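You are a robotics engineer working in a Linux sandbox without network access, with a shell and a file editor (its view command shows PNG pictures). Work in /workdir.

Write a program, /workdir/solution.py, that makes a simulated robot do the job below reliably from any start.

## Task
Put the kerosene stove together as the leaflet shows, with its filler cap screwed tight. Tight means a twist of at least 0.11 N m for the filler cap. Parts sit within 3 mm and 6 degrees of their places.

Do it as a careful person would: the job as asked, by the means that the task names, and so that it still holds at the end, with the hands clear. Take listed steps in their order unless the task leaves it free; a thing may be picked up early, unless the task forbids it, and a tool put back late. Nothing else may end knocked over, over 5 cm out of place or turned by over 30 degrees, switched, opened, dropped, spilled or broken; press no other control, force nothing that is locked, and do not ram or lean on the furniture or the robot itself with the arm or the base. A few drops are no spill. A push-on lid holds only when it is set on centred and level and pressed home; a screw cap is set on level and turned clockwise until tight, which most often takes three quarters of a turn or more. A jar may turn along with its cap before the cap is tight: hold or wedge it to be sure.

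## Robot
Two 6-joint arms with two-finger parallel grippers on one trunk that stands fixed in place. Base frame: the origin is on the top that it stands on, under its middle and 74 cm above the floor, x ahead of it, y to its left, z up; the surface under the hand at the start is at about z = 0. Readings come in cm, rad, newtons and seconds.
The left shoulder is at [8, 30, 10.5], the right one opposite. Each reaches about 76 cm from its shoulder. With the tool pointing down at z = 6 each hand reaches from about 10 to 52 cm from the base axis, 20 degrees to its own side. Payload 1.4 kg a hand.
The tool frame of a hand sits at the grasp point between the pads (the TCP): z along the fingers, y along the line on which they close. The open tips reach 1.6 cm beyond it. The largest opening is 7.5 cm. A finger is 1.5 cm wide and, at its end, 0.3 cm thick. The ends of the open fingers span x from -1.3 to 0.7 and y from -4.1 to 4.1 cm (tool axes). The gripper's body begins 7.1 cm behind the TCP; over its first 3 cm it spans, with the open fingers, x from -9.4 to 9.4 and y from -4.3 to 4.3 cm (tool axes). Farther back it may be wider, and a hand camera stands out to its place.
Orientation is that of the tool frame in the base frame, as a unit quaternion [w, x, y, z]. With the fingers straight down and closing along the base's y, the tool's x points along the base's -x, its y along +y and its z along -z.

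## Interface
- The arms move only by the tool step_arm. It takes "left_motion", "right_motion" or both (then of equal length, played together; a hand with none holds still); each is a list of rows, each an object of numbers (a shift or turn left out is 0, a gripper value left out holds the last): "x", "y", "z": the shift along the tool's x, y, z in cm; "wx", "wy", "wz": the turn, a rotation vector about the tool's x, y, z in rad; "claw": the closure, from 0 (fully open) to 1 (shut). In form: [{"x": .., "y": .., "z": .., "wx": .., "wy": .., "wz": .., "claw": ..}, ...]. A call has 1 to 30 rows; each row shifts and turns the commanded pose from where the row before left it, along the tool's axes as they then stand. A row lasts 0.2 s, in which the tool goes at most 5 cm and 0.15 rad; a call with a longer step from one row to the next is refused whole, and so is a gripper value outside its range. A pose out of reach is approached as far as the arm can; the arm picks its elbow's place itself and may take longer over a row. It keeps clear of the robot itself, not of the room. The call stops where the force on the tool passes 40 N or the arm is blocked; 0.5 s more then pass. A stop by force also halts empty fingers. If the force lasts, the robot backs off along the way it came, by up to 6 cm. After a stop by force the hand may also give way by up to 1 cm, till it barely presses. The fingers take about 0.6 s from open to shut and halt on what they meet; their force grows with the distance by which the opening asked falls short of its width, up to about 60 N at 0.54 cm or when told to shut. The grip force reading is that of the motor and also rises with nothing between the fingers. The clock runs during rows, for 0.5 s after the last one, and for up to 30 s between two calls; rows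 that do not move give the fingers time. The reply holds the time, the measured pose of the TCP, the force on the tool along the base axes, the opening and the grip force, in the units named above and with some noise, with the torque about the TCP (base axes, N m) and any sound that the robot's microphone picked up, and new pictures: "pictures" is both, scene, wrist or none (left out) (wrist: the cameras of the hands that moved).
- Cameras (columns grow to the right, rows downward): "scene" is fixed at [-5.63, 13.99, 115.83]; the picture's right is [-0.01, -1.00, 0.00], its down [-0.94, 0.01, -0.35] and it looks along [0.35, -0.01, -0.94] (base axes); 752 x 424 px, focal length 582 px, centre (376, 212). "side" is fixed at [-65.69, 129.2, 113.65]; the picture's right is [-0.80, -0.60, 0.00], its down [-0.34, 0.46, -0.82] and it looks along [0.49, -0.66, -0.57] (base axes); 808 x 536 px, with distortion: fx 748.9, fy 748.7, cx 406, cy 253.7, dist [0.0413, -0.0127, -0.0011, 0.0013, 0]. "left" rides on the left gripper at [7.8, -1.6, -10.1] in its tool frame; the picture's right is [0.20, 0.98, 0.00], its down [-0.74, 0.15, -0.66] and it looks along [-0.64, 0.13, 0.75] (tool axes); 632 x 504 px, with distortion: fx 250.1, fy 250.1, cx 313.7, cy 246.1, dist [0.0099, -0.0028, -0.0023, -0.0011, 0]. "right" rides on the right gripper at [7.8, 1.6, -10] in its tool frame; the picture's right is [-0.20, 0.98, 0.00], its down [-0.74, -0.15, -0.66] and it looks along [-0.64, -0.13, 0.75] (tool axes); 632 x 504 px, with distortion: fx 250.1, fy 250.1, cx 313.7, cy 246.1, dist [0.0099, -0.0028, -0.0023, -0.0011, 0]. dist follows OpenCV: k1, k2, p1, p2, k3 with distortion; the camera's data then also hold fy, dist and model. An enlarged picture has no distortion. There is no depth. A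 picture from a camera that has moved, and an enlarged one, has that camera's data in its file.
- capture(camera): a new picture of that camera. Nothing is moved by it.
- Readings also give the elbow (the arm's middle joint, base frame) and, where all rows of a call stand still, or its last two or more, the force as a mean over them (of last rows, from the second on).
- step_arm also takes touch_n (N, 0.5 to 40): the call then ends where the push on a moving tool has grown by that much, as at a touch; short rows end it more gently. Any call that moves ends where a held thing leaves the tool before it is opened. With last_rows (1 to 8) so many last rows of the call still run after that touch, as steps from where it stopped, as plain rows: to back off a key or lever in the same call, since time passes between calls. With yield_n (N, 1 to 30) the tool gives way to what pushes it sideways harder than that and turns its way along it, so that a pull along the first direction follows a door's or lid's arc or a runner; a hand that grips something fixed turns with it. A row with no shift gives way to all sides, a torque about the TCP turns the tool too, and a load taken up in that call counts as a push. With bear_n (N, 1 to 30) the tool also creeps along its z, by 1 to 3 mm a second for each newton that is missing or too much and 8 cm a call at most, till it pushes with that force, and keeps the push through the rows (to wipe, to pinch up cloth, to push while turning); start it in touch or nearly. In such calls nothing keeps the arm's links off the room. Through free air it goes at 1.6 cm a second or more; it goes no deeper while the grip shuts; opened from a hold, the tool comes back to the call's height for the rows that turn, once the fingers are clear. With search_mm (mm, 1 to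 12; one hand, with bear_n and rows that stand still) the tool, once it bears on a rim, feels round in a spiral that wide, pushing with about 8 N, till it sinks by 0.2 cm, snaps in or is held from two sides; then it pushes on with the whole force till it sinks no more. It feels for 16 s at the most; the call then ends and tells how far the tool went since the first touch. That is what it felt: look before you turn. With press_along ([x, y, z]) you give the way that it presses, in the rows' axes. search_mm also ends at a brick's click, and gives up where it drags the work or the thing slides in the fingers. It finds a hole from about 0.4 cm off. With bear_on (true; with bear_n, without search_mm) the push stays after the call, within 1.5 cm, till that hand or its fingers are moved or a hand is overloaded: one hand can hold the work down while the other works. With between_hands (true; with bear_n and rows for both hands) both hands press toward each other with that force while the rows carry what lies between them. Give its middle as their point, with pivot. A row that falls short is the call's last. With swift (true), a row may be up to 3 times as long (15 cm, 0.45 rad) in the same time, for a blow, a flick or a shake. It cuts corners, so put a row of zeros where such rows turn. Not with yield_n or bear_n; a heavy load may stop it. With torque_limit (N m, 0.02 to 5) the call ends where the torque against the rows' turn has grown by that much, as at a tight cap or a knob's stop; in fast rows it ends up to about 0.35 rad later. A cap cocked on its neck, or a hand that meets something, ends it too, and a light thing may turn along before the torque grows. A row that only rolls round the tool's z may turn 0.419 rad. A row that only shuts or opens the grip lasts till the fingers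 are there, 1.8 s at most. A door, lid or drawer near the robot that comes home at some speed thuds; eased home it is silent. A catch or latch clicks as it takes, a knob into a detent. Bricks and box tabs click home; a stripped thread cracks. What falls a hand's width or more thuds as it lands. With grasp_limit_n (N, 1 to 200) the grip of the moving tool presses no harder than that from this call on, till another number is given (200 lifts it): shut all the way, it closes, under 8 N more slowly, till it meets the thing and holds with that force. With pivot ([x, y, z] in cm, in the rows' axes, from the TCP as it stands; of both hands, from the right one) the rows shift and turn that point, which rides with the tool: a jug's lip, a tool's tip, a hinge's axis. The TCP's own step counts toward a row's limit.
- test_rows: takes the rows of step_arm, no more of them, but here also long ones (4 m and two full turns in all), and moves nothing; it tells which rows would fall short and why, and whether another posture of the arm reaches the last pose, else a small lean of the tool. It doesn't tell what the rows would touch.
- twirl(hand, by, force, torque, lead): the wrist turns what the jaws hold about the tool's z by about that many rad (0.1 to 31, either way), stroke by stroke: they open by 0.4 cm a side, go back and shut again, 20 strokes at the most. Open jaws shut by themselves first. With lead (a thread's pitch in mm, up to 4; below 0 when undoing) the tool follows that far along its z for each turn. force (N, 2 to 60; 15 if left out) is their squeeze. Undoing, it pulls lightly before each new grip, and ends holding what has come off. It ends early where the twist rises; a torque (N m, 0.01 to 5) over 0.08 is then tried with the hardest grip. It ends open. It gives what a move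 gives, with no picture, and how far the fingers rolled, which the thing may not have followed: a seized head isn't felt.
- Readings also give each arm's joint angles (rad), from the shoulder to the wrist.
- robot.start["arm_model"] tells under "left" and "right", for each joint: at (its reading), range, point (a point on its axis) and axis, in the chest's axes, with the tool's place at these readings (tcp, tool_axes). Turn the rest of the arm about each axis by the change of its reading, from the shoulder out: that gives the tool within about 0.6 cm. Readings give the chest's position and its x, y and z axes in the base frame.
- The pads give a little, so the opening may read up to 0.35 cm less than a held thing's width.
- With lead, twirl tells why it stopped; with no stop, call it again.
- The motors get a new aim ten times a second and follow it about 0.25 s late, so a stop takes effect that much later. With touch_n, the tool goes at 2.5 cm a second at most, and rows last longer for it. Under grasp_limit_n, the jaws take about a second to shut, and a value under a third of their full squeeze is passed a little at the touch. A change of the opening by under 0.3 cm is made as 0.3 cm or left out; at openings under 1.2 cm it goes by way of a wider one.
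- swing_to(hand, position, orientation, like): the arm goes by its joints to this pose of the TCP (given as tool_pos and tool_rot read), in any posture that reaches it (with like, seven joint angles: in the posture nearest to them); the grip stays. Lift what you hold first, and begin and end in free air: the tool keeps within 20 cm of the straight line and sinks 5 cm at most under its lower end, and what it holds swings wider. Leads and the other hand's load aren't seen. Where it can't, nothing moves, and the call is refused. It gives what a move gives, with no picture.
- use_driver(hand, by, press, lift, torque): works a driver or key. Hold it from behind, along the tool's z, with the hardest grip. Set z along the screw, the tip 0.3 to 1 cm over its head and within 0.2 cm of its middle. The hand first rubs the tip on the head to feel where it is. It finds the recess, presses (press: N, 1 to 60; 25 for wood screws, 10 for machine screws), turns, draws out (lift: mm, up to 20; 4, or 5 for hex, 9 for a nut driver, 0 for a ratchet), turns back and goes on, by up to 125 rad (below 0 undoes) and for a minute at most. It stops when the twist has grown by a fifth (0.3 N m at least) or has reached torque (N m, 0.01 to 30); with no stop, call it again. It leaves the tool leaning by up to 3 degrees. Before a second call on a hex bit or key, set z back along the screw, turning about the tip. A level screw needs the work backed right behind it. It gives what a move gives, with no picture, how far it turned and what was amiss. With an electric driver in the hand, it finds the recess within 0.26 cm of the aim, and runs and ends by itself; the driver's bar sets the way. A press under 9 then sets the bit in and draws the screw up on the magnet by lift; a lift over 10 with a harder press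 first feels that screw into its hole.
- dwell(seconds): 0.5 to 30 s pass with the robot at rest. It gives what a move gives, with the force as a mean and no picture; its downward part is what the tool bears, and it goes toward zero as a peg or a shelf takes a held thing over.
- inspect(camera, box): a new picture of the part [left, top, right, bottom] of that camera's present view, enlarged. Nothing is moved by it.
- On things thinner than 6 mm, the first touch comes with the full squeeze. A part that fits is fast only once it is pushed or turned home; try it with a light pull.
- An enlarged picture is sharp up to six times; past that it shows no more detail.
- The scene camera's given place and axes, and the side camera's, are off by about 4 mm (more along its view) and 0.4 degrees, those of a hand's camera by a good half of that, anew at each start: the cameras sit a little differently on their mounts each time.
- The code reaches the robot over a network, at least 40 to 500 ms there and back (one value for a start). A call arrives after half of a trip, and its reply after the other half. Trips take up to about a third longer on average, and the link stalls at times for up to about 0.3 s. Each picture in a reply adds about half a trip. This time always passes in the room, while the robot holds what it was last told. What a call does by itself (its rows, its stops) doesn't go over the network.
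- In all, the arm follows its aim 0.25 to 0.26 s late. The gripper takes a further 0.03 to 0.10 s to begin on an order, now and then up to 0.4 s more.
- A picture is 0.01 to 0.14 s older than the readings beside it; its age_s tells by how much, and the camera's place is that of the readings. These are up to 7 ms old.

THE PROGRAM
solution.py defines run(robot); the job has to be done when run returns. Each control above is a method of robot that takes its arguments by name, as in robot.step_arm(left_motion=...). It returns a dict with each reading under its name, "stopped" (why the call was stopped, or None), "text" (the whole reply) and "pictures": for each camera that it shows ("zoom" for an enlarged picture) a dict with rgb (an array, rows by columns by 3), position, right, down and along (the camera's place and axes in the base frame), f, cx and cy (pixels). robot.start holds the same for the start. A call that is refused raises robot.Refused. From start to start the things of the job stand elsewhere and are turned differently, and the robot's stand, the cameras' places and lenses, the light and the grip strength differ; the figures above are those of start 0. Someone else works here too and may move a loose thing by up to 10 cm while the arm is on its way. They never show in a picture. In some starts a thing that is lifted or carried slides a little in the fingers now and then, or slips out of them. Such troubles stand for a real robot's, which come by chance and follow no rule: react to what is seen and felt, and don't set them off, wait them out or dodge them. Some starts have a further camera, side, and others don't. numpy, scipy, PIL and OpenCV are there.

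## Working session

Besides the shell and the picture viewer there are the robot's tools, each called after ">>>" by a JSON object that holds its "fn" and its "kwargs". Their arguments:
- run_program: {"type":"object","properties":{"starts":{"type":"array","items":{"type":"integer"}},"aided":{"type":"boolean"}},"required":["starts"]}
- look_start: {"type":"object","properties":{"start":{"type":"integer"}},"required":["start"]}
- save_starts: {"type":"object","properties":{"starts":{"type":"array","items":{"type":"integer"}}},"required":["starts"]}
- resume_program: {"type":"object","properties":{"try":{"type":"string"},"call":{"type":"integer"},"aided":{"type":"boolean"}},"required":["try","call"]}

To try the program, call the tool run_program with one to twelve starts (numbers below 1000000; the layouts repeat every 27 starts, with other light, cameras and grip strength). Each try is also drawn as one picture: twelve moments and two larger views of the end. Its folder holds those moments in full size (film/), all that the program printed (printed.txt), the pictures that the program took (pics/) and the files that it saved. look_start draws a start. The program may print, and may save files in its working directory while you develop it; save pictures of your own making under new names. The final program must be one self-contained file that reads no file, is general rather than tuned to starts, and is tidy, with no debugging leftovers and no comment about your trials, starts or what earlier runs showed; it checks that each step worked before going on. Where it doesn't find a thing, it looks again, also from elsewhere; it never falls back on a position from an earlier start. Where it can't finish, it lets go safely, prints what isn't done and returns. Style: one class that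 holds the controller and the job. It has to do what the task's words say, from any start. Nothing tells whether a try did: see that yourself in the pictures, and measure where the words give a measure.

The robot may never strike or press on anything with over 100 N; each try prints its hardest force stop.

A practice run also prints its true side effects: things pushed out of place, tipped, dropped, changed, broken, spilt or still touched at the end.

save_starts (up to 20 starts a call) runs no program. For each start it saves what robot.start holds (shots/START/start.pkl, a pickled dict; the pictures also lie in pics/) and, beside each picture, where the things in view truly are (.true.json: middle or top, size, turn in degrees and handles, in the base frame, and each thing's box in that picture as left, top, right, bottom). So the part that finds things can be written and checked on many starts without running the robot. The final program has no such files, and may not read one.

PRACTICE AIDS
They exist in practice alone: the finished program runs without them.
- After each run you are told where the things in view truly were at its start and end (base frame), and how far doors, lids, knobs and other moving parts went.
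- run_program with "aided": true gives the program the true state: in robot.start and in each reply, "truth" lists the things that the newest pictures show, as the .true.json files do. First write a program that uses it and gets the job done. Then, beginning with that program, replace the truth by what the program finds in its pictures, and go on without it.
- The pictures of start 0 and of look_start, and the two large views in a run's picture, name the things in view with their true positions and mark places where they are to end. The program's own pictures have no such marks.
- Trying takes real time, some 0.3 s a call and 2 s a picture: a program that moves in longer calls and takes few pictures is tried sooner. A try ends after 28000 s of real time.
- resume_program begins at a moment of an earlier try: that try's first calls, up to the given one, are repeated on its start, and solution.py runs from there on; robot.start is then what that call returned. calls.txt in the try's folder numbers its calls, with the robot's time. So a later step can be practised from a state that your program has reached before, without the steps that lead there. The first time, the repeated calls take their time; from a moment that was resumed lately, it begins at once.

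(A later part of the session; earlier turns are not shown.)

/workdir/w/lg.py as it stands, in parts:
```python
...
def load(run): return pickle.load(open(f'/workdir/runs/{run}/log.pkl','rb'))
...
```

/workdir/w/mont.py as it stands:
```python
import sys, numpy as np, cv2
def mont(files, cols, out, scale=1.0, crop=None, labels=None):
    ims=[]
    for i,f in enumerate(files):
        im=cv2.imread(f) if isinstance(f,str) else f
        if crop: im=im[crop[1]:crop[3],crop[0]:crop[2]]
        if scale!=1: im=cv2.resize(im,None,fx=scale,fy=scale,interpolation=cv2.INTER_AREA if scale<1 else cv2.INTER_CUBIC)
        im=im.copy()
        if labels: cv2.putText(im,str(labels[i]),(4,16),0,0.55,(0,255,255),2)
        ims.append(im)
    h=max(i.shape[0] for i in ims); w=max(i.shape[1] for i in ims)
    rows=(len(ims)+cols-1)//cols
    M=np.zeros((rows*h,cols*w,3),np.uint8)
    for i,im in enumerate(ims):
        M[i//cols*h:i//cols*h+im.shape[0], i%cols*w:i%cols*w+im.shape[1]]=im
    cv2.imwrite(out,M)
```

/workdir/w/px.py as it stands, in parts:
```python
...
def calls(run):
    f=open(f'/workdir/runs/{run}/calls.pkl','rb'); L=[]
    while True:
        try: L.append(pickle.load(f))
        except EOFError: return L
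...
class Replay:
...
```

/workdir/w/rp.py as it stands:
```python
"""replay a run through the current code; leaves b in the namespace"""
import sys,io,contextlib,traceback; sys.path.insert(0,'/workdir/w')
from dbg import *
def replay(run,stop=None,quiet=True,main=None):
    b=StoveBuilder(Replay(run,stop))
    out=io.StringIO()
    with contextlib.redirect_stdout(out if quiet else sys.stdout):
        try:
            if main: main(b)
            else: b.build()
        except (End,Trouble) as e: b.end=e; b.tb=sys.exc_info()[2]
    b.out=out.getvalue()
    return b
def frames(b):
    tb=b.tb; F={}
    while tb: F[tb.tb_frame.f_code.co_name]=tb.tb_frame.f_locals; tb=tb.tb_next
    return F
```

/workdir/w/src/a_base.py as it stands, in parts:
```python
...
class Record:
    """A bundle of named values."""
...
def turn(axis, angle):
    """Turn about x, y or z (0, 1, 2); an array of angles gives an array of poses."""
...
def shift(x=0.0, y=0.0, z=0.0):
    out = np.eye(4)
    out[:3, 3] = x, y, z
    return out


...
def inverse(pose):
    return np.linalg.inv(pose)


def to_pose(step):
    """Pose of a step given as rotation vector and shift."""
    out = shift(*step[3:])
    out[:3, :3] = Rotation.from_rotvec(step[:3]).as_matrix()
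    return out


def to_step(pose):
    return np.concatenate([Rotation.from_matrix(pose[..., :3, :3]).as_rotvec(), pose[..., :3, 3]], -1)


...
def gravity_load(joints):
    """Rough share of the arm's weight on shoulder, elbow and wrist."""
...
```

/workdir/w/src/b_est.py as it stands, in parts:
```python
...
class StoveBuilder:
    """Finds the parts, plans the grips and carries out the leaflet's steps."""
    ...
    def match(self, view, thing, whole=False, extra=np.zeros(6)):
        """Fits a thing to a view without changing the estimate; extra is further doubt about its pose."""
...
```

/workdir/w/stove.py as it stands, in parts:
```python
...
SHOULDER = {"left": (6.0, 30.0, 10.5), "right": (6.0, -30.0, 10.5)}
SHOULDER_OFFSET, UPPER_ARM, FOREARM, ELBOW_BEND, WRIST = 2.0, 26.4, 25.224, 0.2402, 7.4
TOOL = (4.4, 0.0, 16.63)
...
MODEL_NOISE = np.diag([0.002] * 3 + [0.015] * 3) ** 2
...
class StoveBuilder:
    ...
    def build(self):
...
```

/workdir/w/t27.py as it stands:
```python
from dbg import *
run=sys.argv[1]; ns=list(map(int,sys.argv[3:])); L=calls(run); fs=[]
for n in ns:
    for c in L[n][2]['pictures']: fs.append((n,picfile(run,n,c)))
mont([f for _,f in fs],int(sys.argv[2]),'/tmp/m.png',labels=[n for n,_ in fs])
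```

```bash
cd /workdir/w; cat > t35.py <<'E'
import re,sys,glob,collections,numpy as np
np.set_printoptions(precision=2,suppress=True,linewidth=200)
rows=collections.defaultdict(list)
for f in sorted(glob.glob(f'../runs/{sys.argv[1]}_start*/log.txt')):
    s=f.split('start')[1].split('/')[0]; cur=None; L=open(f).read().split('\n')
    for i,l in enumerate(L):
        m=re.search(r'===== (.*?) (left|right) \S+ tilt (\S+)',l)
        if m: cur=dict(s=s,kind=m[1],tilt=m[3],dips=[],miss=0)
        if cur is None: continue
        num=lambda: np.array(re.search(r'\] \w+ \[([^\]]*)\]',l)[1].split(),float)
        if '] dip' in l: cur['dips'].append(num()[5])
        if ']   miss' in l: cur['miss']+=1
        if '] down' in l: cur['down']=num()[3:]
        if '] seated' in l:
            cur['seated']=num(); m=re.search(r'(True|False) share (\S+)',L[i-1]); cur['see']=m and (m[1][0],m[2]); rows[cur['kind']].append(cur)
for k,rs in rows.items():
    if len(sys.argv)>2 and k.split()[0] not in sys.argv[2:]: continue
    print(k)
    for r in rs: print('  ',r['s'],r['tilt'],'n',r['miss'],'dips',np.array(r['dips']).round(0),'down',np.round(r.get('down',0),1),'seat',r['seated'][[0,1,3,4,5]].round(1),*(r['see'] or ()))
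E
python3 t35.py 012 | cut -c1-130
```

```text
cap
   11 0 n 7 dips [-3.] down 0 seat [-0.2 -0.1  0.   0.2  2.8] T 0.89
   16 0 n 11 dips [-3.] down 0 seat [-0.2 -0.2 -0.   0.3  3.7] T 0.93
   17 0 n 12 dips [-3.] down 0 seat [ 0.   0.3  0.3 -0.1  3.1] T 0.87
   18 0 n 12 dips [-0.] down 0 seat [-0.3  0.1  0.1  0.5  3.1] T 0.85
   3 0.15 n 13 dips [-3.] down 0 seat [-0.1 -0.2 -0.2  0.3  3.3] T 0.90
   5 0 n 15 dips [-5.] down 0 seat [ 0.  -0.2 -0.2  0.1  2.4] T 0.86
wick tube
   11 0.5 n 7 dips [-0.] down [-2.1 -0.2  1.6] seat [-0.  -0.   0.1 -0.3 -2.1] T 0.57
   11 0.5 n 8 dips [2.] down [-1.1  0.   0.3] seat [ 0.   0.   0.  -0.2 -1.5] T 0.61
   11 0.5 n 6 dips [-3.] down [-2.   0.6  0.4] seat [ 0.   0.1 -0.   0.  -2. ] T 0.66
   16 0.35 n 8 dips [-1.] down [-1.2  0.5  1.4] seat [ 0.  -0.  -0.1  0.  -1.3] T 0.66
   16 0.35 n 5 dips [-2.] down [-1.5  0.3  2.1] seat [ 0.  -0.1 -0.1  0.2 -1.6] T 0.61
   16 0.35 n 9 dips [-1.] down [-1.6  1.2  1.2] seat [ 0.  -0.  -0.  -0.1 -1.2] T 0.67
   17 0.5 n 8 dips [-2.] down [0.1 1.6 1.8] seat [ 0.   0.1  0.  -0.1 -2. ] T 0.65
   17 0.35 n 4 dips [1.] down [-0.4 -0.6  1.9] seat [-0.  -0.  -0.  -0.2 -1. ] T 0.58
   17 0.35 n 7 dips [-5.] down [-2.1 -0.9 -0.9] seat [ 0.  -0.1 -0.1  0.2 -1.2] T 0.74
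   18 0.2 n 7 dips [-1.] down [-1.2 -0.6  1.2] seat [ 0.  -0.  -0.1 -0.1 -1.5] T 0.63
   18 0.35 n 4 dips [-3.] down [-1.5  0.4  1.8] seat [-0.1  0.   0.  -0.1 -1.9] T 0.66
   18 0.35 n 6 dips [-1.] down [-1.1 -0.7  2.1] seat [-0.   0.1  0.  -0.  -2.1] T 0.61
   22 0.35 n 7 dips [-1.] down [-1.2 -1.3  1.3] seat [-0.   0.1 -0.2  0.  -1.8] T 0.68
   22 0.35 n 8 dips [1.] down [1.2 0.2 2. ] seat [-0.   0.  -0.   0.  -1.8] T 0.56
   22 0.35 n 4 dips [1.] down [-0.8 -1.   0.9] seat [ 0.   0.  -0.   0.1 -1.4] T 0.63
   24 0.2 n 8 dips [0.] down [-2.1 -0.2  0.8] seat [ 0.1  0.  -0.1 -0.2 -1.4] T 0.62
   24 0.2 n 6 dips [-0.] down [-1.8 -0.4  2.1] seat [ 0.  -0.  -0.   0.2 -1.6] T 0.52
   24 0.2 n 5 dips [-2.] down [-1.2 -0.2  1.2] seat [ 0.   0.   0.  -0.2 -2. ] T 0.62
   3 0.65 n 9 dips [-4.] down [-2.2 -0.2  0.1] seat [-0.1  0.   0.1 -0.1 -1.8] T 0.59
   3 0.65 n 7 dips [1.] down [-1.2  0.4  1.5] seat [-0.   0.   0.  -0.  -0.9] T 0.60
   3 0.5 n 13 dips [-7. -5.] down [-2.1 -1.1  1.8] seat [ 0.  -0.  -0.  -0.1 -0.7] T 0.54
   5 0.35 n 6 dips [-7. -1.] down [-1.9 -0.2  1.7] seat [ 0.  -0.  -0.1 -0.  -1.7] T 0.64
   5 0.35 n 2 dips [-2.] down [-2.  -0.3  1.5] seat [ 0.  -0.  -0.1 -0.2 -1.6] T 0.69
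   5 0.2 n 2 dips [-0.] down [-0.9 -0.1  2. ] seat [ 0.1 -0.  -0.1 -0.2 -1.8] T 0.66
drum
   11 0.65 n 6 dips [-1.] down [-1.6 -1.3 -0.4] seat [ 0.   0.   0.1 -0.  -0.9] T 0.73
   16 0.5 n 5 dips [0.] down [-1.2 -0.4  0.9] seat [ 0.   0.   0.   0.  -1.6] T 0.67
   17 0.65 n 16 dips [-11.  -9.  -5.] down [-3.9 -0.1 -1.3] seat [ 0.   0.1  0.2  0.1 -0.8] T 0.77
   18 0.5 n 6 dips [-1.] down [-1.4 -1.1  0.8] seat [-0.   0.   0.3 -0.1 -2. ] T 0.76
   22 0.35 n 7 dips [0.] down [0.6 0.4 1.8] seat [-0.   0.  -0.1 -0.2 -2.1] T 0.71
   24 0.5 n 5 dips [-0.] down [-0.6  0.6  1.3] seat [-0.   0.  -0.1 -0.2 -1.2] T 0.74
   3 0.65 n 6 dips [-2.] down [-0.7 -1.1 -0. ] seat [ 0.   0.  -0.1 -0.1 -0.5] T 0.72
   5 0.5 n 6 dips [0.] down [-0.1 -1.   0.2] seat [ 0.   0.  -0.   0.3 -1.3] T 0.78
narrow sleeve
   11 0.65 n 5 dips [2.] down [0.4 0.2 1. ] seat [-0.  -0.  -0.   0.  -0.6] T 0.70
   16 0.85 n 5 dips [-2.] down [ 0.2 -0.1  0.1] seat [-0.   0.  -0.   0.1 -1.9] T 0.82
   17 0.85 n 8 dips [-3.] down [-1.9 -0.2  0.6] seat [ 0.   0.1  0.2  0.  -0.9] T 0.88
   18 0.65 n 8 dips [1.] down [-0.3 -0.7  0.4] seat [-0.   0.  -0.  -0.1 -0.6] T 0.86
   22 0.65 n 4 dips [-1.] down [ 0.4 -0.4  1.5] seat [ 0.   0.  -0.  -0.  -1.5] T 0.78
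   24 0.65 n 5 dips [-1.] down [-0.8  0.2  0.3] seat [-0.   0.  -0.  -0.2 -0.3] T 0.80
   3 0.85 n 9 dips [2.] down [0.3 0.5 0. ] seat [ 0.   0.  -0.2 -0.1 -1.7] T 0.84
   5 0.65 n 6 dips [2.] down [-0.9 -0.6  0.4] seat [-0.   0.   0.1  0.2 -1.1] T 0.81
spreader
   11 0.65 n 3 dips [2.] down [-3.   0.2  1.2] seat [ 0.   0.   0.6  0.1 -0.7] T 0.60
   16 0.5 n 5 dips [-1.] down [0.  0.4 0.4] seat [ 0.   0.1  0.1 -0.  -0.3] T 0.83
   18 0.5 n 2 dips [-2.] down [-0.   0.   0.6] seat [ 0.   0.   0.1 -0.1 -0.8] T 0.83
   22 0.5 n 3 dips [0.] down [0.6 0.6 0.1] seat [-0.   0.   0.1  0.1 -1. ] T 0.82
   24 0.5 n 3 dips [-1.] down [-0.9  0.1  0.4] seat [ 0.   0.   0.  -0.2 -0.5] T 0.79
   3 0.65 n 8 dips [3.] down [-0.7 -1.1 -0.1] seat [ 0.   0.   0.3  0.2 -0.4] T 0.76
   5 0.5 n 2 dips [-1.] down [0.3 0.4 0.2] seat [-0.   0.   0.2  0.1 -0.8] T 0.81
leg
   11 0.5 n 4 dips [0.] down [-0.4  0.1 -0.6] seat [-0.  -0.  -0.1 -0.2 -0.8] T 0.76
   11 0.5 n 3 dips [1.] down [0.4 0.3 0.1] seat [ 0.   0.1  0.1 -0.1 -1.9] T 0.88
   11 0.65 n 8 dips [-2.] down [-1.6  0.1 -1. ] seat [ 0.   0.1  0.1  0.  -1.2] T 0.52
   16 0.5 n 8 dips [-1.] down [-0.5 -0.4  0. ] seat [-0.   0.1  0.   0.2 -1.4] T 0.81
   16 0.5 n 3 dips [0.] down [-0.6  0.2  0.3] seat [-0.   0.   0.  -0.  -1.1] T 0.78
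   16 0.65 n 7 dips [-4.] down [-1.6 -0.2  0.6] seat [ 0.   0.1  0.1 -0.1 -1.4] T 0.78
   17 0.5 n 8 dips [1.] down [ 0.1 -0.5 -0.6] seat [ 0.1  0.  -0.  -0.1 -1.7] T 0.75
   17 0.5 n 7 dips [-2.] down [-0.4 -0.4 -0.5] seat [ 0.1  0.1  0.2 -0.  -1.8] T 0.84
   17 0.65 n 7 dips [-2.] down [-0.6 -0.6 -0.3] seat [ 0.1  0.2  0.1 -0.  -1.1] T 0.71
   18 0.5 n 4 dips [-3.] down [ 0.  -0.4  0.5] seat [ 0.   0.1  0.1 -0.  -1.6] T 0.83
   18 0.5 n 5 dips [-1.] down [-0.6 -0.5  0.4] seat [ 0.   0.1  0.1  0.1 -1.7] T 0.84
   18 0.65 n 7 dips [-3.] down [-1.4 -0.3  1. ] seat [ 0.   0.1  0.1  0.1 -1.2] T 0.60
   22 0.65 n 6 dips [-2.] down [ 0.5  0.3 -0.4] seat [-0.  -0.   0.1  0.2 -1.2] T 0.80
   22 0.65 n 10 dips [-3.] down [-0.7 -1.1 -0.8] seat [ 0.   0.   0.1  0.  -1.6] T 0.74
   22 0.85 n 8 dips [-1.] down [-0.6 -2.4 -1.3] seat [ 0.1  0.1  0.1 -0.  -1. ] T 0.66
   24 0.65 n 9 dips [-1.] down [-1.2 -0.7  1.3] seat [-0.   0.  -0.  -0.1 -0.6] T 0.84
   24 0.65 n 8 dips [-2.] down [ 0.1 -1.2  1.4] seat [-0.   0.1  0.1  0.4 -1.5] T 0.86
   24 0.85 n 8 dips [-5.] down [-1.6 -1.   0.6] seat [-0.   0.2  0.1  0.2 -0.7] T 0.70
   3 0.5 n 6 dips [-1.] down [-0.1 -0.3  0.5] seat [ 0.   0.   0.1  0.  -1.5] T 0.78
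   3 0.65 n 7 dips [-4.] down [ 0.1  1.5 -0.5] seat [-0.   0.   0.  -0.1 -1.1] T 0.76
   3 0.85 n 9 dips [-1.] down [-0.2  0.1  1.1] seat [ 0.1  0.2  0.  -0.1 -0.8] T 0.73
   5 0.5 n 4 dips [-0.] down [-0.5 -0.6  1.1] seat [-0.  -0.   0.1  0.2 -0.9] T 0.70
   5 0.65 n 8 dips [-1.] down [-1.   0.9  0.7] seat [ 0.1  0.1  0.  -0.2 -2.1] T 0.76
   5 0.65 n 6 dips [-3.] down [-1.7  0.1  0.7] seat [ 0.1  0.1  0.2  0.1 -0.6] T 0.76
plate
   11 0.5 n 7 dips [2.] down [-0.4 -1.   0.8] seat [-0.   0.   0.6  0.1 -1.2] T 0.71
   16 0.5 n 5 dips [-0.] down [1.3 0.1 1.1] seat [-0.   0.  -0.1  0.  -1.7] T 0.67
   17 0.5 n 6 dips [-1.] down [1.2 1.6 1.8] seat [ 0.   0.  -0.6  0.  -1.6] T 0.67
   18 0.65 n 7 dips [1.] down [1.2 0.5 1.8] seat [ 0.  -0.  -0.1 -0.  -1.8] T 0.72
   24 0.85 n 7 dips [-5.] down [-2.2 -3.3 -6.7] seat [-0.  0. -0. -0.  0.] F 0.39
   3 0.65 n 7 dips [6.] down [ 0.5 -0.   2. ] seat [-0.   0.   0.1 -0.1 -1.8] T 0.73
   5 0.5 n 6 dips [0.] down [ 0.5 -0.4  1.6] seat [ 0.   0.   0.2  0.1 -1.9] T 0.72
support
   11 0.65 n 12 dips [-10. -11. -10.] down [ -2.8   2.  -10.6] seat [ 0.4  0.  -0.  -0.9 -1.2] T 0.45
   11 0.5 n 8 dips [-5.] down [-4.   0.3 -4.6] seat [ 0.  0. -0.  0.  0.] F 0.17
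   11 0.85 n 9 dips [-3.] down [-2.2  0.5 -2.2] seat [-0.1  0.  -0.   0.5  1.1] T 0.62
   16 0.65 n 5 dips [-2.] down [-0.4  0.2 -0.9] seat [ 0.  -0.2 -0.1 -0.2  1.6] T 0.65
   16 0.65 n 17 dips [-8. -7. -6.] down [ -4.7   2.2 -10.7] seat [-0. -0.  0.  0.  0.] F 0.42
   17 0.65 n 8 dips [-1.] down [ 1.  -1.5  3.5] seat [ 0.  0. -0. -0.  0.] F 0.08
   17 0.85 n 5 dips [1.] down [1.6 1.3 4.1] seat [-0.  0.  0.  0.  0.] F 0.00
   18 0.65 n 7 dips [-1.] down [-0.5  0.8 -0.7] seat [0.  0.2 0.2 0.  1.9] T 0.59
   18 0.65 n 7 dips [-2.] down [-2.3 -1.5 -2.2] seat [ 0.5 -0.1 -0.2 -0.4  2.4] T 0.87
   18 0.85 n 10 dips [-2.] down [-0.  -0.5 -1.2] seat [-0.   0.   0.1 -0.   3.5] T 0.48
   5 0.65 n 7 dips [-1.] down [ 0.1 -0.2 -1.5] seat [-0. -0. -0.  0.  0.] F 0.44
   5 0.85 n 5 dips [-1.] down [-1.6 -0.6 -1.4] seat [ 0.1  0.  -0.1  0.1  1.4] T 0.66
   5 0.65 n 6 dips [-2.] down [-0.8 -0.2 -2.1] seat [ 0.  -0.  -0.3 -0.   1.8] T 0.69
wide sleeve
   16 0.85 n 9 dips [-2.] down [-1.7  0.7  1.4] seat [-0.   0.   0.   0.2 -1.5] T 0.83
   17 0.85 n 14 dips [-8. -6. -4.] down [-3.9 -2.7 -4. ] seat [ 0.1  0.1  0.  -0.1 -0.8] T 0.81
   18 0.85 n 4 dips [-1.] down [-1.6 -0.6  0.7] seat [ 0.   0.   0.4 -0.1 -1.5] T 0.89
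   22 0.65 n 5 dips [0.] down [-0.  -1.9  1.4] seat [ 0.  -0.   0.6  0.3 -2.5] T 0.85
   24 0.65 n 8 dips [-2.] down [-0.8 -0.8  0.1] seat [ 0.  -0.   0.2 -0.2 -0.7] T 0.82
   3 0.85 n 7 dips [-1.] down [-4.2 -1.1  0. ] seat [-0.   0.   0.2  0.1 -0.7] T 0.87
   5 0.65 n 8 dips [0.] down [ 0.4 -0.8  1.2] seat [-0.  -0.   0.2  0.2 -1. ] T 0.82
```

```bash
cd /workdir/w; sed -n 352,384p ../runs/012_start18/log.txt | cut -c1-150; python3 - <<'E'
from dbg import *
L=calls('012_start18')
print([(n,L[n][0]) for n in range(305,len(L)) if L[n][2]['pictures']])
E
```

```text
[309] ===== support right 3.61 tilt 0.65 w 1.12 t 593.4 
[311]   see support True share 0.74 shown 0.98 sur 21 [ 0.11 -0.08  0.01  0.42  4.16  4.34]
[311]   see support True share 0.70 shown 1.00 sur 1 [ 0.01  0.01 -0.01 -0.02 -0.    0.37]
[312]   miss [-0.14  0.14 -0.03 -2.41 -3.85 -2.19]
[313]   miss [-0.    0.03 -0.04  0.31 -0.41  0.59]
[314] width 1.13 56.4 astray [ 0.03  0.03  0.03 -0.65 -0.36 -0.25]
[315] lifted 1.5 1.98 [-1.1, 0.4, -2.4] [0.03, -0.04, -0.02]
[317]   see support True share 0.69 shown 0.36 sur 1 [-0.01 -0.03 -0.05  0.52 -0.07 -0.04]
[317]   see tank True share 0.66 shown 0.19 sur 1 [-0.03 -0.01  0.02 -0.19 -1.29 -0.9 ]
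[317]   see plate True share 0.72 shown 0.89 sur 1 [-0.01 -0.    0.01 -0.4  -0.2  -0.16]
[317]   see drum True share 0.70 shown 0.17 sur 1 [-0.   -0.   -0.    0.15 -0.31  0.09]
[317]   see wide sleeve True share 0.57 shown 0.22 sur 0 [-0.    0.    0.    0.03 -0.02  0.03]
[317]   see spreader True share 0.80 shown 0.59 sur 1 [-0.    0.01  0.    0.01  0.02 -0.32]
[317]   see leg True share 0.81 shown 0.24 sur 0 [-0.01 -0.    0.    0.07  0.16  0.08]
[317]   see leg True share 0.87 shown 0.29 sur 0 [ 0.   -0.   -0.    0.01  0.21  0.1 ]
[319]   see support True share 0.69 shown 0.45 sur 2 [ 0.05  0.04 -0.02 -0.23 -0.04  0.26]
[319]   see tank True share 0.73 shown 0.09 sur 3 [ 0.   -0.02  0.    0.68  0.64  0.51]
[319]   see plate True share 0.70 shown 0.79 sur 10 [-0.04 -0.01 -0.03 -0.83 -0.03  0.46]
[319]   see drum False share 0.37 shown 0.15 sur 1 [-0.   -0.   -0.    0.21 -0.05  0.03]
[319]   see wide sleeve True share 0.62 shown 0.18 sur 0 [ 0.    0.    0.    0.    0.03 -0.17]
[319]   see spreader True share 0.86 shown 0.34 sur 1 [ 0.01  0.   -0.01 -0.07 -0.16  0.09]
[319]   see leg True share 0.90 shown 0.29 sur 1 [-0.01  0.01  0.    0.14  0.08 -0.03]
[319]   see leg True share 0.96 shown 0.21 sur 0 [ 0.01  0.01 -0.    0.08 -0.05 -0.14]
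[319]   miss [ 0.11  0.07 -0.04  1.56  0.63 -1.53]
[320]   miss [ 0.15 -0.13 -0.03 -0.4  -0.86  1.75]
[321]   miss [ 0.13  0.02  0.08 -0.11  0.52 -1.11]
[322]   miss [ 0.03  0.02  0.06  0.07 -1.31 -2.1 ]
[323]   miss [ 0.09  0.04  0.06  0.1  -0.13 -1.89]
[324] dip [ 0.16 -0.04  0.01  1.27  0.94 -1.21] F [0.2, 1.2, 0.4]
[325] down [ 0.01  0.22  0.03 -0.5   0.81 -0.66] F [-0.6, 3.3, 4.4]
[326] pressed [-0.26  0.88 -0.03 -5.08 -0.98  5.94] F [-6.3, -2.2, 11.9] 01, 0.0001, 1.0]]
[330]   see support True share 0.59 shown 0.60 sur 2 [ 0.02  0.2  -0.05  0.3   0.06  2.01]
[330] seated [ 0.02  0.2  -0.05  0.16  0.02  1.86]
[(309, 'capture'), (311, 'capture'), (317, 'capture'), (319, 'inspect'), (330, 'capture'), (332, 'capture'), (338, 'capture'), (340, 'inspect'), (352, 'capture'), (354, 'capture'), (364, 'capture'), (366, 'inspect'), (378, 'capture')]
```

```bash
cd /workdir/w; python3 t27.py 012_start18 3 319 330 340 352 366 378
```

```text
(no output)
```

View /tmp/m.png

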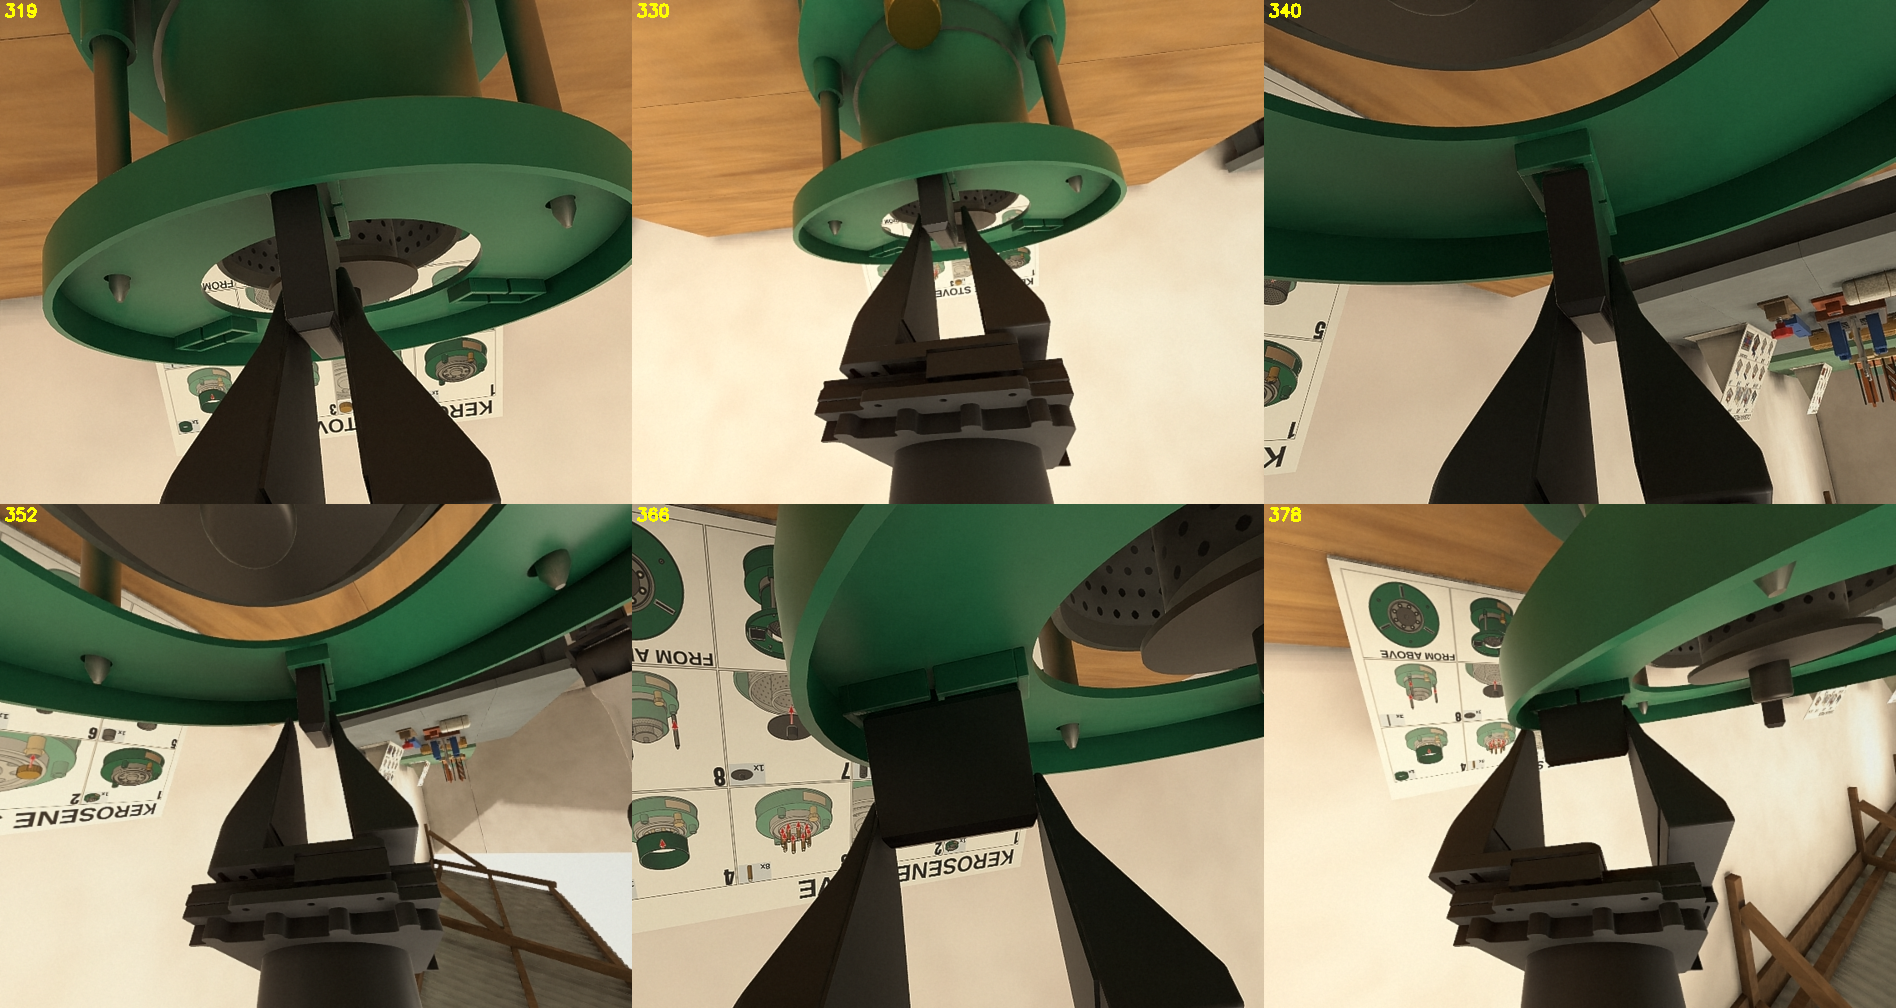

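```bash
cd /workdir/w; cat > t36.py <<'E'
from rp import *
run=sys.argv[1]
b=StoveBuilder(Replay(run)); rec=[]
acc=b.accept; od=b.order
hist={a.side:np.zeros(6) for a in b.arms}
def accept(view,thing,fit):
    if view.camera is not b.scene:
        arm=view.camera.parent.arm
        if thing is arm.hand or (thing.parent is None and thing.kind in SOUGHT):
            rec.append(dict(n=b.robot.n,side=arm.side,q=arm.joints.copy(),play=arm.play.copy(),cmd=arm.command.copy(),held=arm.held.kind if arm.held else '',kind='hand' if thing is arm.hand else thing.kind,num=thing.number,
              pose=fit.pose.copy(),info=fit.information.copy(),share=fit.share,sur=fit.surprise,world=b.pose(thing),mount=b.pose(arm.camera,arm.hand),mount0=arm.camera.base,off=b.state[arm.errors].copy(),foot=b.pose(arm.foot),zoom=view.dist is None))
    acc(view,thing,fit)
b.accept=accept
lg=b.let_go
def let_go(job):
    sv=b.see
    def see(view,thing,*a,**k):
        f=b.match(view,b.tank)
        if f.share>.45:
            st,sp=b.state.copy(),b.spread.copy(); b.accept(view,b.tank,f); b.state,b.spread=st,sp; rec[-1]['after']=1
        return sv(view,thing,*a,**k)
    b.see=see; lg(job); b.see=sv
b.let_go=let_go
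with contextlib.redirect_stdout(io.StringIO()):
    try: b.build()
    except BaseException as e: pass
pickle.dump(rec,open(f'fits_{run}.pkl','wb')); print(run,len(rec))
E
time (for r in 3 5 16 18; do python3 t36.py 012_start$r; done & for r in 11 17 22; do python3 t36.py 012_start$r; done; wait)
```

```text
012_start3 61
012_start11 66
012_start5 68
012_start17 67
012_start16 69
012_start22 48
012_start18 66
real	2m4.670s
user	3m49.005s
sys	0m2.954s
```

```bash
cd /workdir/w; cat > t37.py <<'E'
from dbg import *
from scipy.optimize import least_squares
def setup(f):
    R=pickle.load(open(f,'rb')); side=max(('left','right'),key=lambda s:sum(r['side']==s for r in R)); R=[r for r in R if r['side']==side]
    if '17' in f or '11' in f: R=[r for r in R if r['n']<330]
    if 'start5' in f: R=[r for r in R if r['kind']!='spreader']
    nums=sorted({r['num'] for r in R if r['kind']!='hand'})
    for r in R:
        C=MODEL_NOISE+np.linalg.inv(r['info']+np.diag([1,1,1,.01,.01,.01])); r['W']=np.linalg.cholesky(np.linalg.inv(C)).T
        r['g']=gravity_load(r['q']); r['dir']=np.clip((r['q']-r['cmd'])/.004,-1,1)
    W0={n:[r['world'] for r in R if r['num']==n][0] for n in nums}
    return side,R,nums,W0
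TERMS={'sag':3,'play':6,'len':4,'gain':6,'skew':12,'dir':6}
def fk(foot,q,e):
    l=e['len']; s=e['skew'].reshape(6,2)
    def sk(i,ax): 
        v=np.zeros(6); v[[k for k in range(3) if k!=ax]]=s[i]; return to_pose(v) if s.any() else np.eye(4)
    return foot@turn(2,q[0])@shift(SHOULDER_OFFSET+l[0])@sk(1,1)@turn(1,q[1])@shift(z=UPPER_ARM+l[1])@sk(2,1)@turn(1,q[2]-ELBOW_BEND)@shift(z=FOREARM+l[2])@sk(3,1)@turn(1,q[3]+ELBOW_BEND)@shift(z=WRIST+l[3])@sk(4,0)@turn(0,q[4])@sk(5,2)@turn(2,q[5])@shift(*TOOL)
def solve(f,terms):
    side,R,nums,W0=setup(f)
    def un(x):
        e={k:np.zeros(n) for k,n in TERMS.items()}; i=18+6*len(nums)
        for t in terms: e[t]=x[i:i+TERMS[t]]; i+=TERMS[t]
        return e
    def errs(x):
        e=un(x); foot=shift(*SHOULDER[side])@to_pose(x[6:12]); mount=R[0]['mount0']@to_pose(x[12:18]); W={n:W0[n]@to_pose(x[18+6*i:24+6*i]) for i,n in enumerate(nums)}; out=[]
        for r in R:
            q=r['q']+x[:6]+np.r_[0,e['sag']*r['g'],0,0]+e['play']*r['play']+e['gain']*r['q']+e['dir']*r['dir']
            P=inverse(mount) if r['kind']=='hand' else inverse(fk(foot,q,e)@mount)@W[r['num']]
            out.append(to_step(inverse(r['pose'])@P))
        return out
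    pri=np.r_[[.015]*3,[.045]*3,.006,.008,.001,2,2,2,[.004]*3,.2,.2,.4,np.tile([.002,.002,.1,1,1,.03],len(nums)),np.hstack([np.full(TERMS[t],{'len':.5}.get(t,.02)) for t in terms])]
    def res(x): return np.r_[np.hstack([r['W']@d for r,d in zip(R,errs(x))]),x/pri]
    s=least_squares(res,np.zeros(len(pri)),x_scale=pri,loss='soft_l1',f_scale=2,max_nfev=8)
    E=errs(s.x); T=np.array([d for r,d in zip(R,E) if r['kind']=='tank' and not r['zoom']]); A=[d[5] for r,d in zip(R,E) if r.get('after')]
    print(f[-12:-4],terms,'cost',round(s.cost),'n',len(R),'tank rms',(T.std(0)*[1e3,1e3,1e3,10,10,10]).round(1),'after z',np.round(np.mean(A)*10,2),{t:(un(s.x)[t]*(10 if t=='len' else 1e3)).round(1) for t in terms[-1:]},flush=True)
for f in sys.argv[1:]:
    for terms in(['sag'],['sag','play'],['sag','play','len'],['sag','play','gain'],['sag','play','skew'],['sag','play','dir']): solve(f,terms)
E
time (OMP_NUM_THREADS=1 python3 t37.py fits_012_start3.pkl fits_012_start5.pkl > /tmp/a.txt & OMP_NUM_THREADS=1 python3 t37.py fits_012_start16.pkl fits_012_start18.pkl > /tmp/b.txt; wait); cat /tmp/a.txt /tmp/b.txt | cut -c1-230
```

```text
2_start3 ['sag'] cost 1468 n 61 tank rms [2.1 1.9 2.3 1.1 1.1 0.4] after z 0.22 {'sag': array([ 2.9, -6.8, -0.8])}
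2_start3 ['sag', 'play'] cost 1387 n 61 tank rms [2.2 1.8 2.  1.1 0.9 0.4] after z 0.15 {'play': array([ 2.3, -0.2, -0.3, -0.5,  1.2, -0.5])}
2_start3 ['sag', 'play', 'len'] cost 1565 n 61 tank rms [2.2 1.8 2.1 1.2 1.1 0.6] after z 0.25 {'len': array([ 0.1, -0.4,  0.1,  0.1])}
2_start3 ['sag', 'play', 'gain'] cost 895 n 61 tank rms [2.2 1.7 2.1 0.7 0.8 0.4] after z -0.16 {'gain': array([-2.4,  4.6, -3.6, -6.9,  1.3,  0.5])}
2_start3 ['sag', 'play', 'skew'] cost 1322 n 61 tank rms [2.6 2.  2.  1.  0.8 0.5] after z -0.06 {'skew': array([ 0. , -0. ,  0.6, -0.8, -2.6, -0.4, -0.9, -1.1, -5.9, -1. ,  1.3, -4.6])}
2_start3 ['sag', 'play', 'dir'] cost 1374 n 61 tank rms [2.2 1.9 2.2 1.1 0.9 0.4] after z 0.17 {'dir': array([-0.2,  0.2, -0.1, -0.4,  0. , -0.4])}
2_start5 ['sag'] cost 790 n 67 tank rms [1.7 2.2 2.9 0.4 0.7 0.3] after z 0.01 {'sag': array([ 4.1,  6.8, -0.1])}
2_start5 ['sag', 'play'] cost 814 n 67 tank rms [1.7 2.  1.8 0.7 0.5 0.4] after z -0.39 {'play': array([3.3, 1.1, 0.5, 0.2, 0.4, 1.5])}
2_start5 ['sag', 'play', 'len'] cost 858 n 67 tank rms [2.2 1.8 1.9 0.7 0.5 0.5] after z -0.38 {'len': array([-1.4, -0.9, -1.1, -0.2])}
2_start5 ['sag', 'play', 'gain'] cost 1128 n 67 tank rms [1.6 1.9 4.  0.8 0.6 0.5] after z -0.64 {'gain': array([-2.9,  4.1,  2.8, -0.4,  4. , -4.1])}
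2_start5 ['sag', 'play', 'skew'] cost 1173 n 67 tank rms [1.9 2.1 2.1 1.  0.6 0.4] after z -0.32 {'skew': array([-0. , -0. , -2.9, -0.7,  1.3,  1.2,  1. ,  0.9, -0.1, -3.4,  0.5, -0.5])}
2_start5 ['sag', 'play', 'dir'] cost 825 n 67 tank rms [1.5 2.1 1.8 0.7 0.5 0.5] after z -0.21 {'dir': array([ 0.4,  0.5, -1.7, -1. , -0.4,  0.4])}
_start16 ['sag'] cost 1432 n 69 tank rms [2.4 2.6 2.1 0.8 1.2 0.3] after z -0.36 {'sag': array([3.3, 3.3, 3.1])}
_start16 ['sag', 'play'] cost 917 n 69 tank rms [2.3 2.2 2.2 0.6 1.2 0.4] after z 0.06 {'play': array([ 2.8,  0.5,  0.9,  1.4,  0.7, -1.4])}
_start16 ['sag', 'play', 'len'] cost 1022 n 69 tank rms [2.4 2.6 2.3 0.7 1.1 0.5] after z 0.06 {'len': array([-1.4, -0.9, -1.2, -2.4])}
_start16 ['sag', 'play', 'gain'] cost 1111 n 69 tank rms [2.1 2.3 2.6 0.6 1.2 0.4] after z 0.07 {'gain': array([-3.9,  3.7, -2.1, -3.6, -2.2,  0.6])}
_start16 ['sag', 'play', 'skew'] cost 1516 n 69 tank rms [3.1 2.2 2.4 0.8 1.6 0.5] after z 0.13 {'skew': array([-0. ,  0. ,  1.4,  2. , -4.1,  3.6,  0.8,  0. ,  0.1,  7.6,  2. , -1.1])}
_start16 ['sag', 'play', 'dir'] cost 847 n 69 tank rms [2.2 2.3 2.3 0.7 1.  0.4] after z 0.12 {'dir': array([-0.8,  2.1,  1.2,  2.2,  1.1, -1.9])}
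_start18 ['sag'] cost 1166 n 66 tank rms [3.2 1.6 2.9 0.8 1.  0.4] after z 0.28 {'sag': array([4. , 6. , 4.5])}
_start18 ['sag', 'play'] cost 1700 n 66 tank rms [3.7 2.2 2.9 1.  1.2 0.7] after z 0.82 {'play': array([ 3.2, -0.4,  1.1,  2.4,  2.4, -1.8])}
_start18 ['sag', 'play', 'len'] cost 964 n 66 tank rms [3.  2.4 2.2 0.7 0.9 0.5] after z -0.06 {'len': array([-1.3, -1.3, -1.4, -2.8])}
_start18 ['sag', 'play', 'gain'] cost 1158 n 66 tank rms [2.9 2.6 2.6 0.5 0.9 0.5] after z -0.21 {'gain': array([-3. ,  5.3, -3.1, -5. , -9.2,  2.2])}
_start18 ['sag', 'play', 'skew'] cost 1150 n 66 tank rms [3.  2.4 3.1 0.8 1.1 0.5] after z 0.21 {'skew': array([ 0. ,  0. , -0.1, -3.3,  5.6, -1.7, -0.9, -0.4, -2.1, -3.9,  0.2, -0. ])}
_start18 ['sag', 'play', 'dir'] cost 1914 n 66 tank rms [3.1 2.2 2.7 1.  1.2 0.6] after z 0.78 {'dir': array([ 2. , -1. ,  0.5,  2.5,  0.9,  0.2])}
real	1m39.468s
user	2m49.673s
sys	0m0.270s
```

```bash
cd /workdir/w; python3 - <<'E'
s=open('t37.py').read()
s=s.replace("    s=least_squares(res,np.zeros(len(pri)),x_scale=pri,loss='soft_l1',f_scale=2,max_nfev=8)\n","""    x=np.zeros(len(pri))
    for it in range(12):
        r=res(x)
        if it in(0,2,5): J=np.array([(res(x+1e-4*p*e)-r)/(1e-4*p) for p,e in zip(pri,np.eye(len(x)))]).T
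        w=1/np.sqrt(1+(r/2)**2) if it>1 else np.ones(len(r)); w[-len(x):]=1
        x=x-np.linalg.solve(J.T@(J*w[:,None]),J.T@(w*r))
    r=res(x); s=Record(x=x,cost=(4*(np.sqrt(1+(r/2)**2)-1)).sum())
""")
open('t37.py','w').write(s)
E
time (OMP_NUM_THREADS=1 python3 t37.py fits_012_start3.pkl fits_012_start5.pkl > /tmp/a.txt & OMP_NUM_THREADS=1 python3 t37.py fits_012_start16.pkl fits_012_start18.pkl > /tmp/b.txt; wait); cat /tmp/a.txt /tmp/b.txt | cut -c1-230
```

```text
2_start3 ['sag'] cost 399 n 61 tank rms [1.6 1.2 2.6 0.6 0.5 0.3] after z 0.09 {'sag': array([ 3. , 12.4, -0.9])}
2_start3 ['sag', 'play'] cost 319 n 61 tank rms [1.5 1.1 2.1 0.4 0.5 0.3] after z 0.06 {'play': array([ 1.8,  0.2,  0. , -0.5,  1.4,  0.2])}
2_start3 ['sag', 'play', 'len'] cost 270 n 61 tank rms [1.5 1.2 1.9 0.4 0.5 0.3] after z 0.02 {'len': array([ 0.1, -2.9, -1.4,  1.3])}
2_start3 ['sag', 'play', 'gain'] cost 265 n 61 tank rms [1.5 1.2 1.6 0.4 0.5 0.3] after z 0.06 {'gain': array([-3.7, -3.5, -8.1, -7.8, -5.4, -1.4])}
2_start3 ['sag', 'play', 'skew'] cost 285 n 61 tank rms [1.6 1.1 2.9 0.4 0.5 0.3] after z 0.08 {'skew': array([ 0. ,  0. , -3. ,  5.8, -1.4,  4.1, -1.6,  4.2, -7.1, -0.2,  2.1,  8.7])}
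2_start3 ['sag', 'play', 'dir'] cost 307 n 61 tank rms [1.5 1.2 2.6 0.4 0.5 0.3] after z 0.01 {'dir': array([ 0.6, -0.5,  0.1,  0.5,  0.5, -1.8])}
2_start5 ['sag'] cost 458 n 67 tank rms [2.2 1.9 2.9 0.3 0.7 0.3] after z 0.05 {'sag': array([ 4. ,  7.9, -0.7])}
2_start5 ['sag', 'play'] cost 267 n 67 tank rms [2.3 1.5 1.8 0.3 0.5 0.3] after z -0.02 {'play': array([2.8, 1.1, 1. , 0.9, 0.9, 0.4])}
2_start5 ['sag', 'play', 'len'] cost 238 n 67 tank rms [1.8 1.2 1.7 0.3 0.4 0.3] after z 0.01 {'len': array([ 0.4, -1.2, -1.4,  4.1])}
2_start5 ['sag', 'play', 'gain'] cost 185 n 67 tank rms [1.8 1.3 1.9 0.3 0.4 0.3] after z 0.08 {'gain': array([ -3.9,  13.2,  -6.8,  -0.2, -13. ,   0.2])}
2_start5 ['sag', 'play', 'skew'] cost 254 n 67 tank rms [2.6 1.6 1.8 0.3 0.4 0.3] after z -0.08 {'skew': array([  0. ,   0. ,   1.1, -22.2,   2.9,  -0.3,   1.1,  -3.9,   8.9,  -0.8,   1.2,   2.3])}
2_start5 ['sag', 'play', 'dir'] cost 257 n 67 tank rms [2.6 1.5 1.8 0.3 0.4 0.3] after z 0.06 {'dir': array([ 0.1,  0.4, -0.6, -0.6,  1. , -0.3])}
_start16 ['sag'] cost 379 n 69 tank rms [1.4 1.6 2.2 0.8 0.5 0.3] after z -0.05 {'sag': array([ 3. ,  8. , 17.4])}
_start16 ['sag', 'play'] cost 261 n 69 tank rms [1.3 1.5 1.5 0.5 0.5 0.4] after z -0.05 {'play': array([2. , 1.1, 1. , 0.8, 0.6, 0.1])}
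_start16 ['sag', 'play', 'len'] cost 227 n 69 tank rms [1.3 1.6 1.5 0.5 0.4 0.3] after z 0.07 {'len': array([ 1.5, -1.5, -1.9,  0. ])}
_start16 ['sag', 'play', 'gain'] cost 188 n 69 tank rms [1.6 1.6 1.6 0.4 0.4 0.2] after z 0.0 {'gain': array([  1.1,   1.3,  -6.1,  -4.4, -11.9,   0.5])}
_start16 ['sag', 'play', 'skew'] cost 226 n 69 tank rms [1.3 1.2 1.3 0.4 0.5 0.4] after z -0.03 {'skew': array([  0. ,   0. ,   1. , -11.7,  -5.7,   0.5,  -3.8,   8.3,  -5.9,  -2.8,   2.6,  -1.4])}
_start16 ['sag', 'play', 'dir'] cost 230 n 69 tank rms [1.5 1.7 1.6 0.5 0.5 0.4] after z -0.02 {'dir': array([-0.3,  1.9,  1.2,  1. ,  1.3, -0.5])}
_start18 ['sag'] cost 442 n 66 tank rms [3.  1.4 2.4 0.6 0.6 0.4] after z 0.1 {'sag': array([ 2.4, 15.2,  4.4])}
_start18 ['sag', 'play'] cost 315 n 66 tank rms [2.8 1.4 1.5 0.5 0.6 0.4] after z -0.04 {'play': array([2. , 0.8, 0.4, 0.8, 1.7, 0.3])}
_start18 ['sag', 'play', 'len'] cost 247 n 66 tank rms [1.9 1.4 1.5 0.4 0.5 0.3] after z 0.11 {'len': array([ 1.8, -1.9, -2.8,  3.2])}
_start18 ['sag', 'play', 'gain'] cost 195 n 66 tank rms [1.3 1.7 1.5 0.4 0.5 0.3] after z 0.05 {'gain': array([ -2.6,  12.7,  -8.8,   3.1, -16.3,  -0.2])}
_start18 ['sag', 'play', 'skew'] cost 284 n 66 tank rms [2.3 1.4 2.  0.4 0.6 0.3] after z 0.05 {'skew': array([  0. ,   0. ,   1.2,   5.1,   2.8,  -3.2,  -3.7,  -6.5, -14.5,   2.6,  -1. ,   1.7])}
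_start18 ['sag', 'play', 'dir'] cost 275 n 66 tank rms [2.4 1.2 1.8 0.4 0.6 0.5] after z -0.04 {'dir': array([1.3, 1.3, 1.9, 0.8, 1.5, 0.2])}
real	0m40.592s
user	1m13.396s
sys	0m0.123s
```

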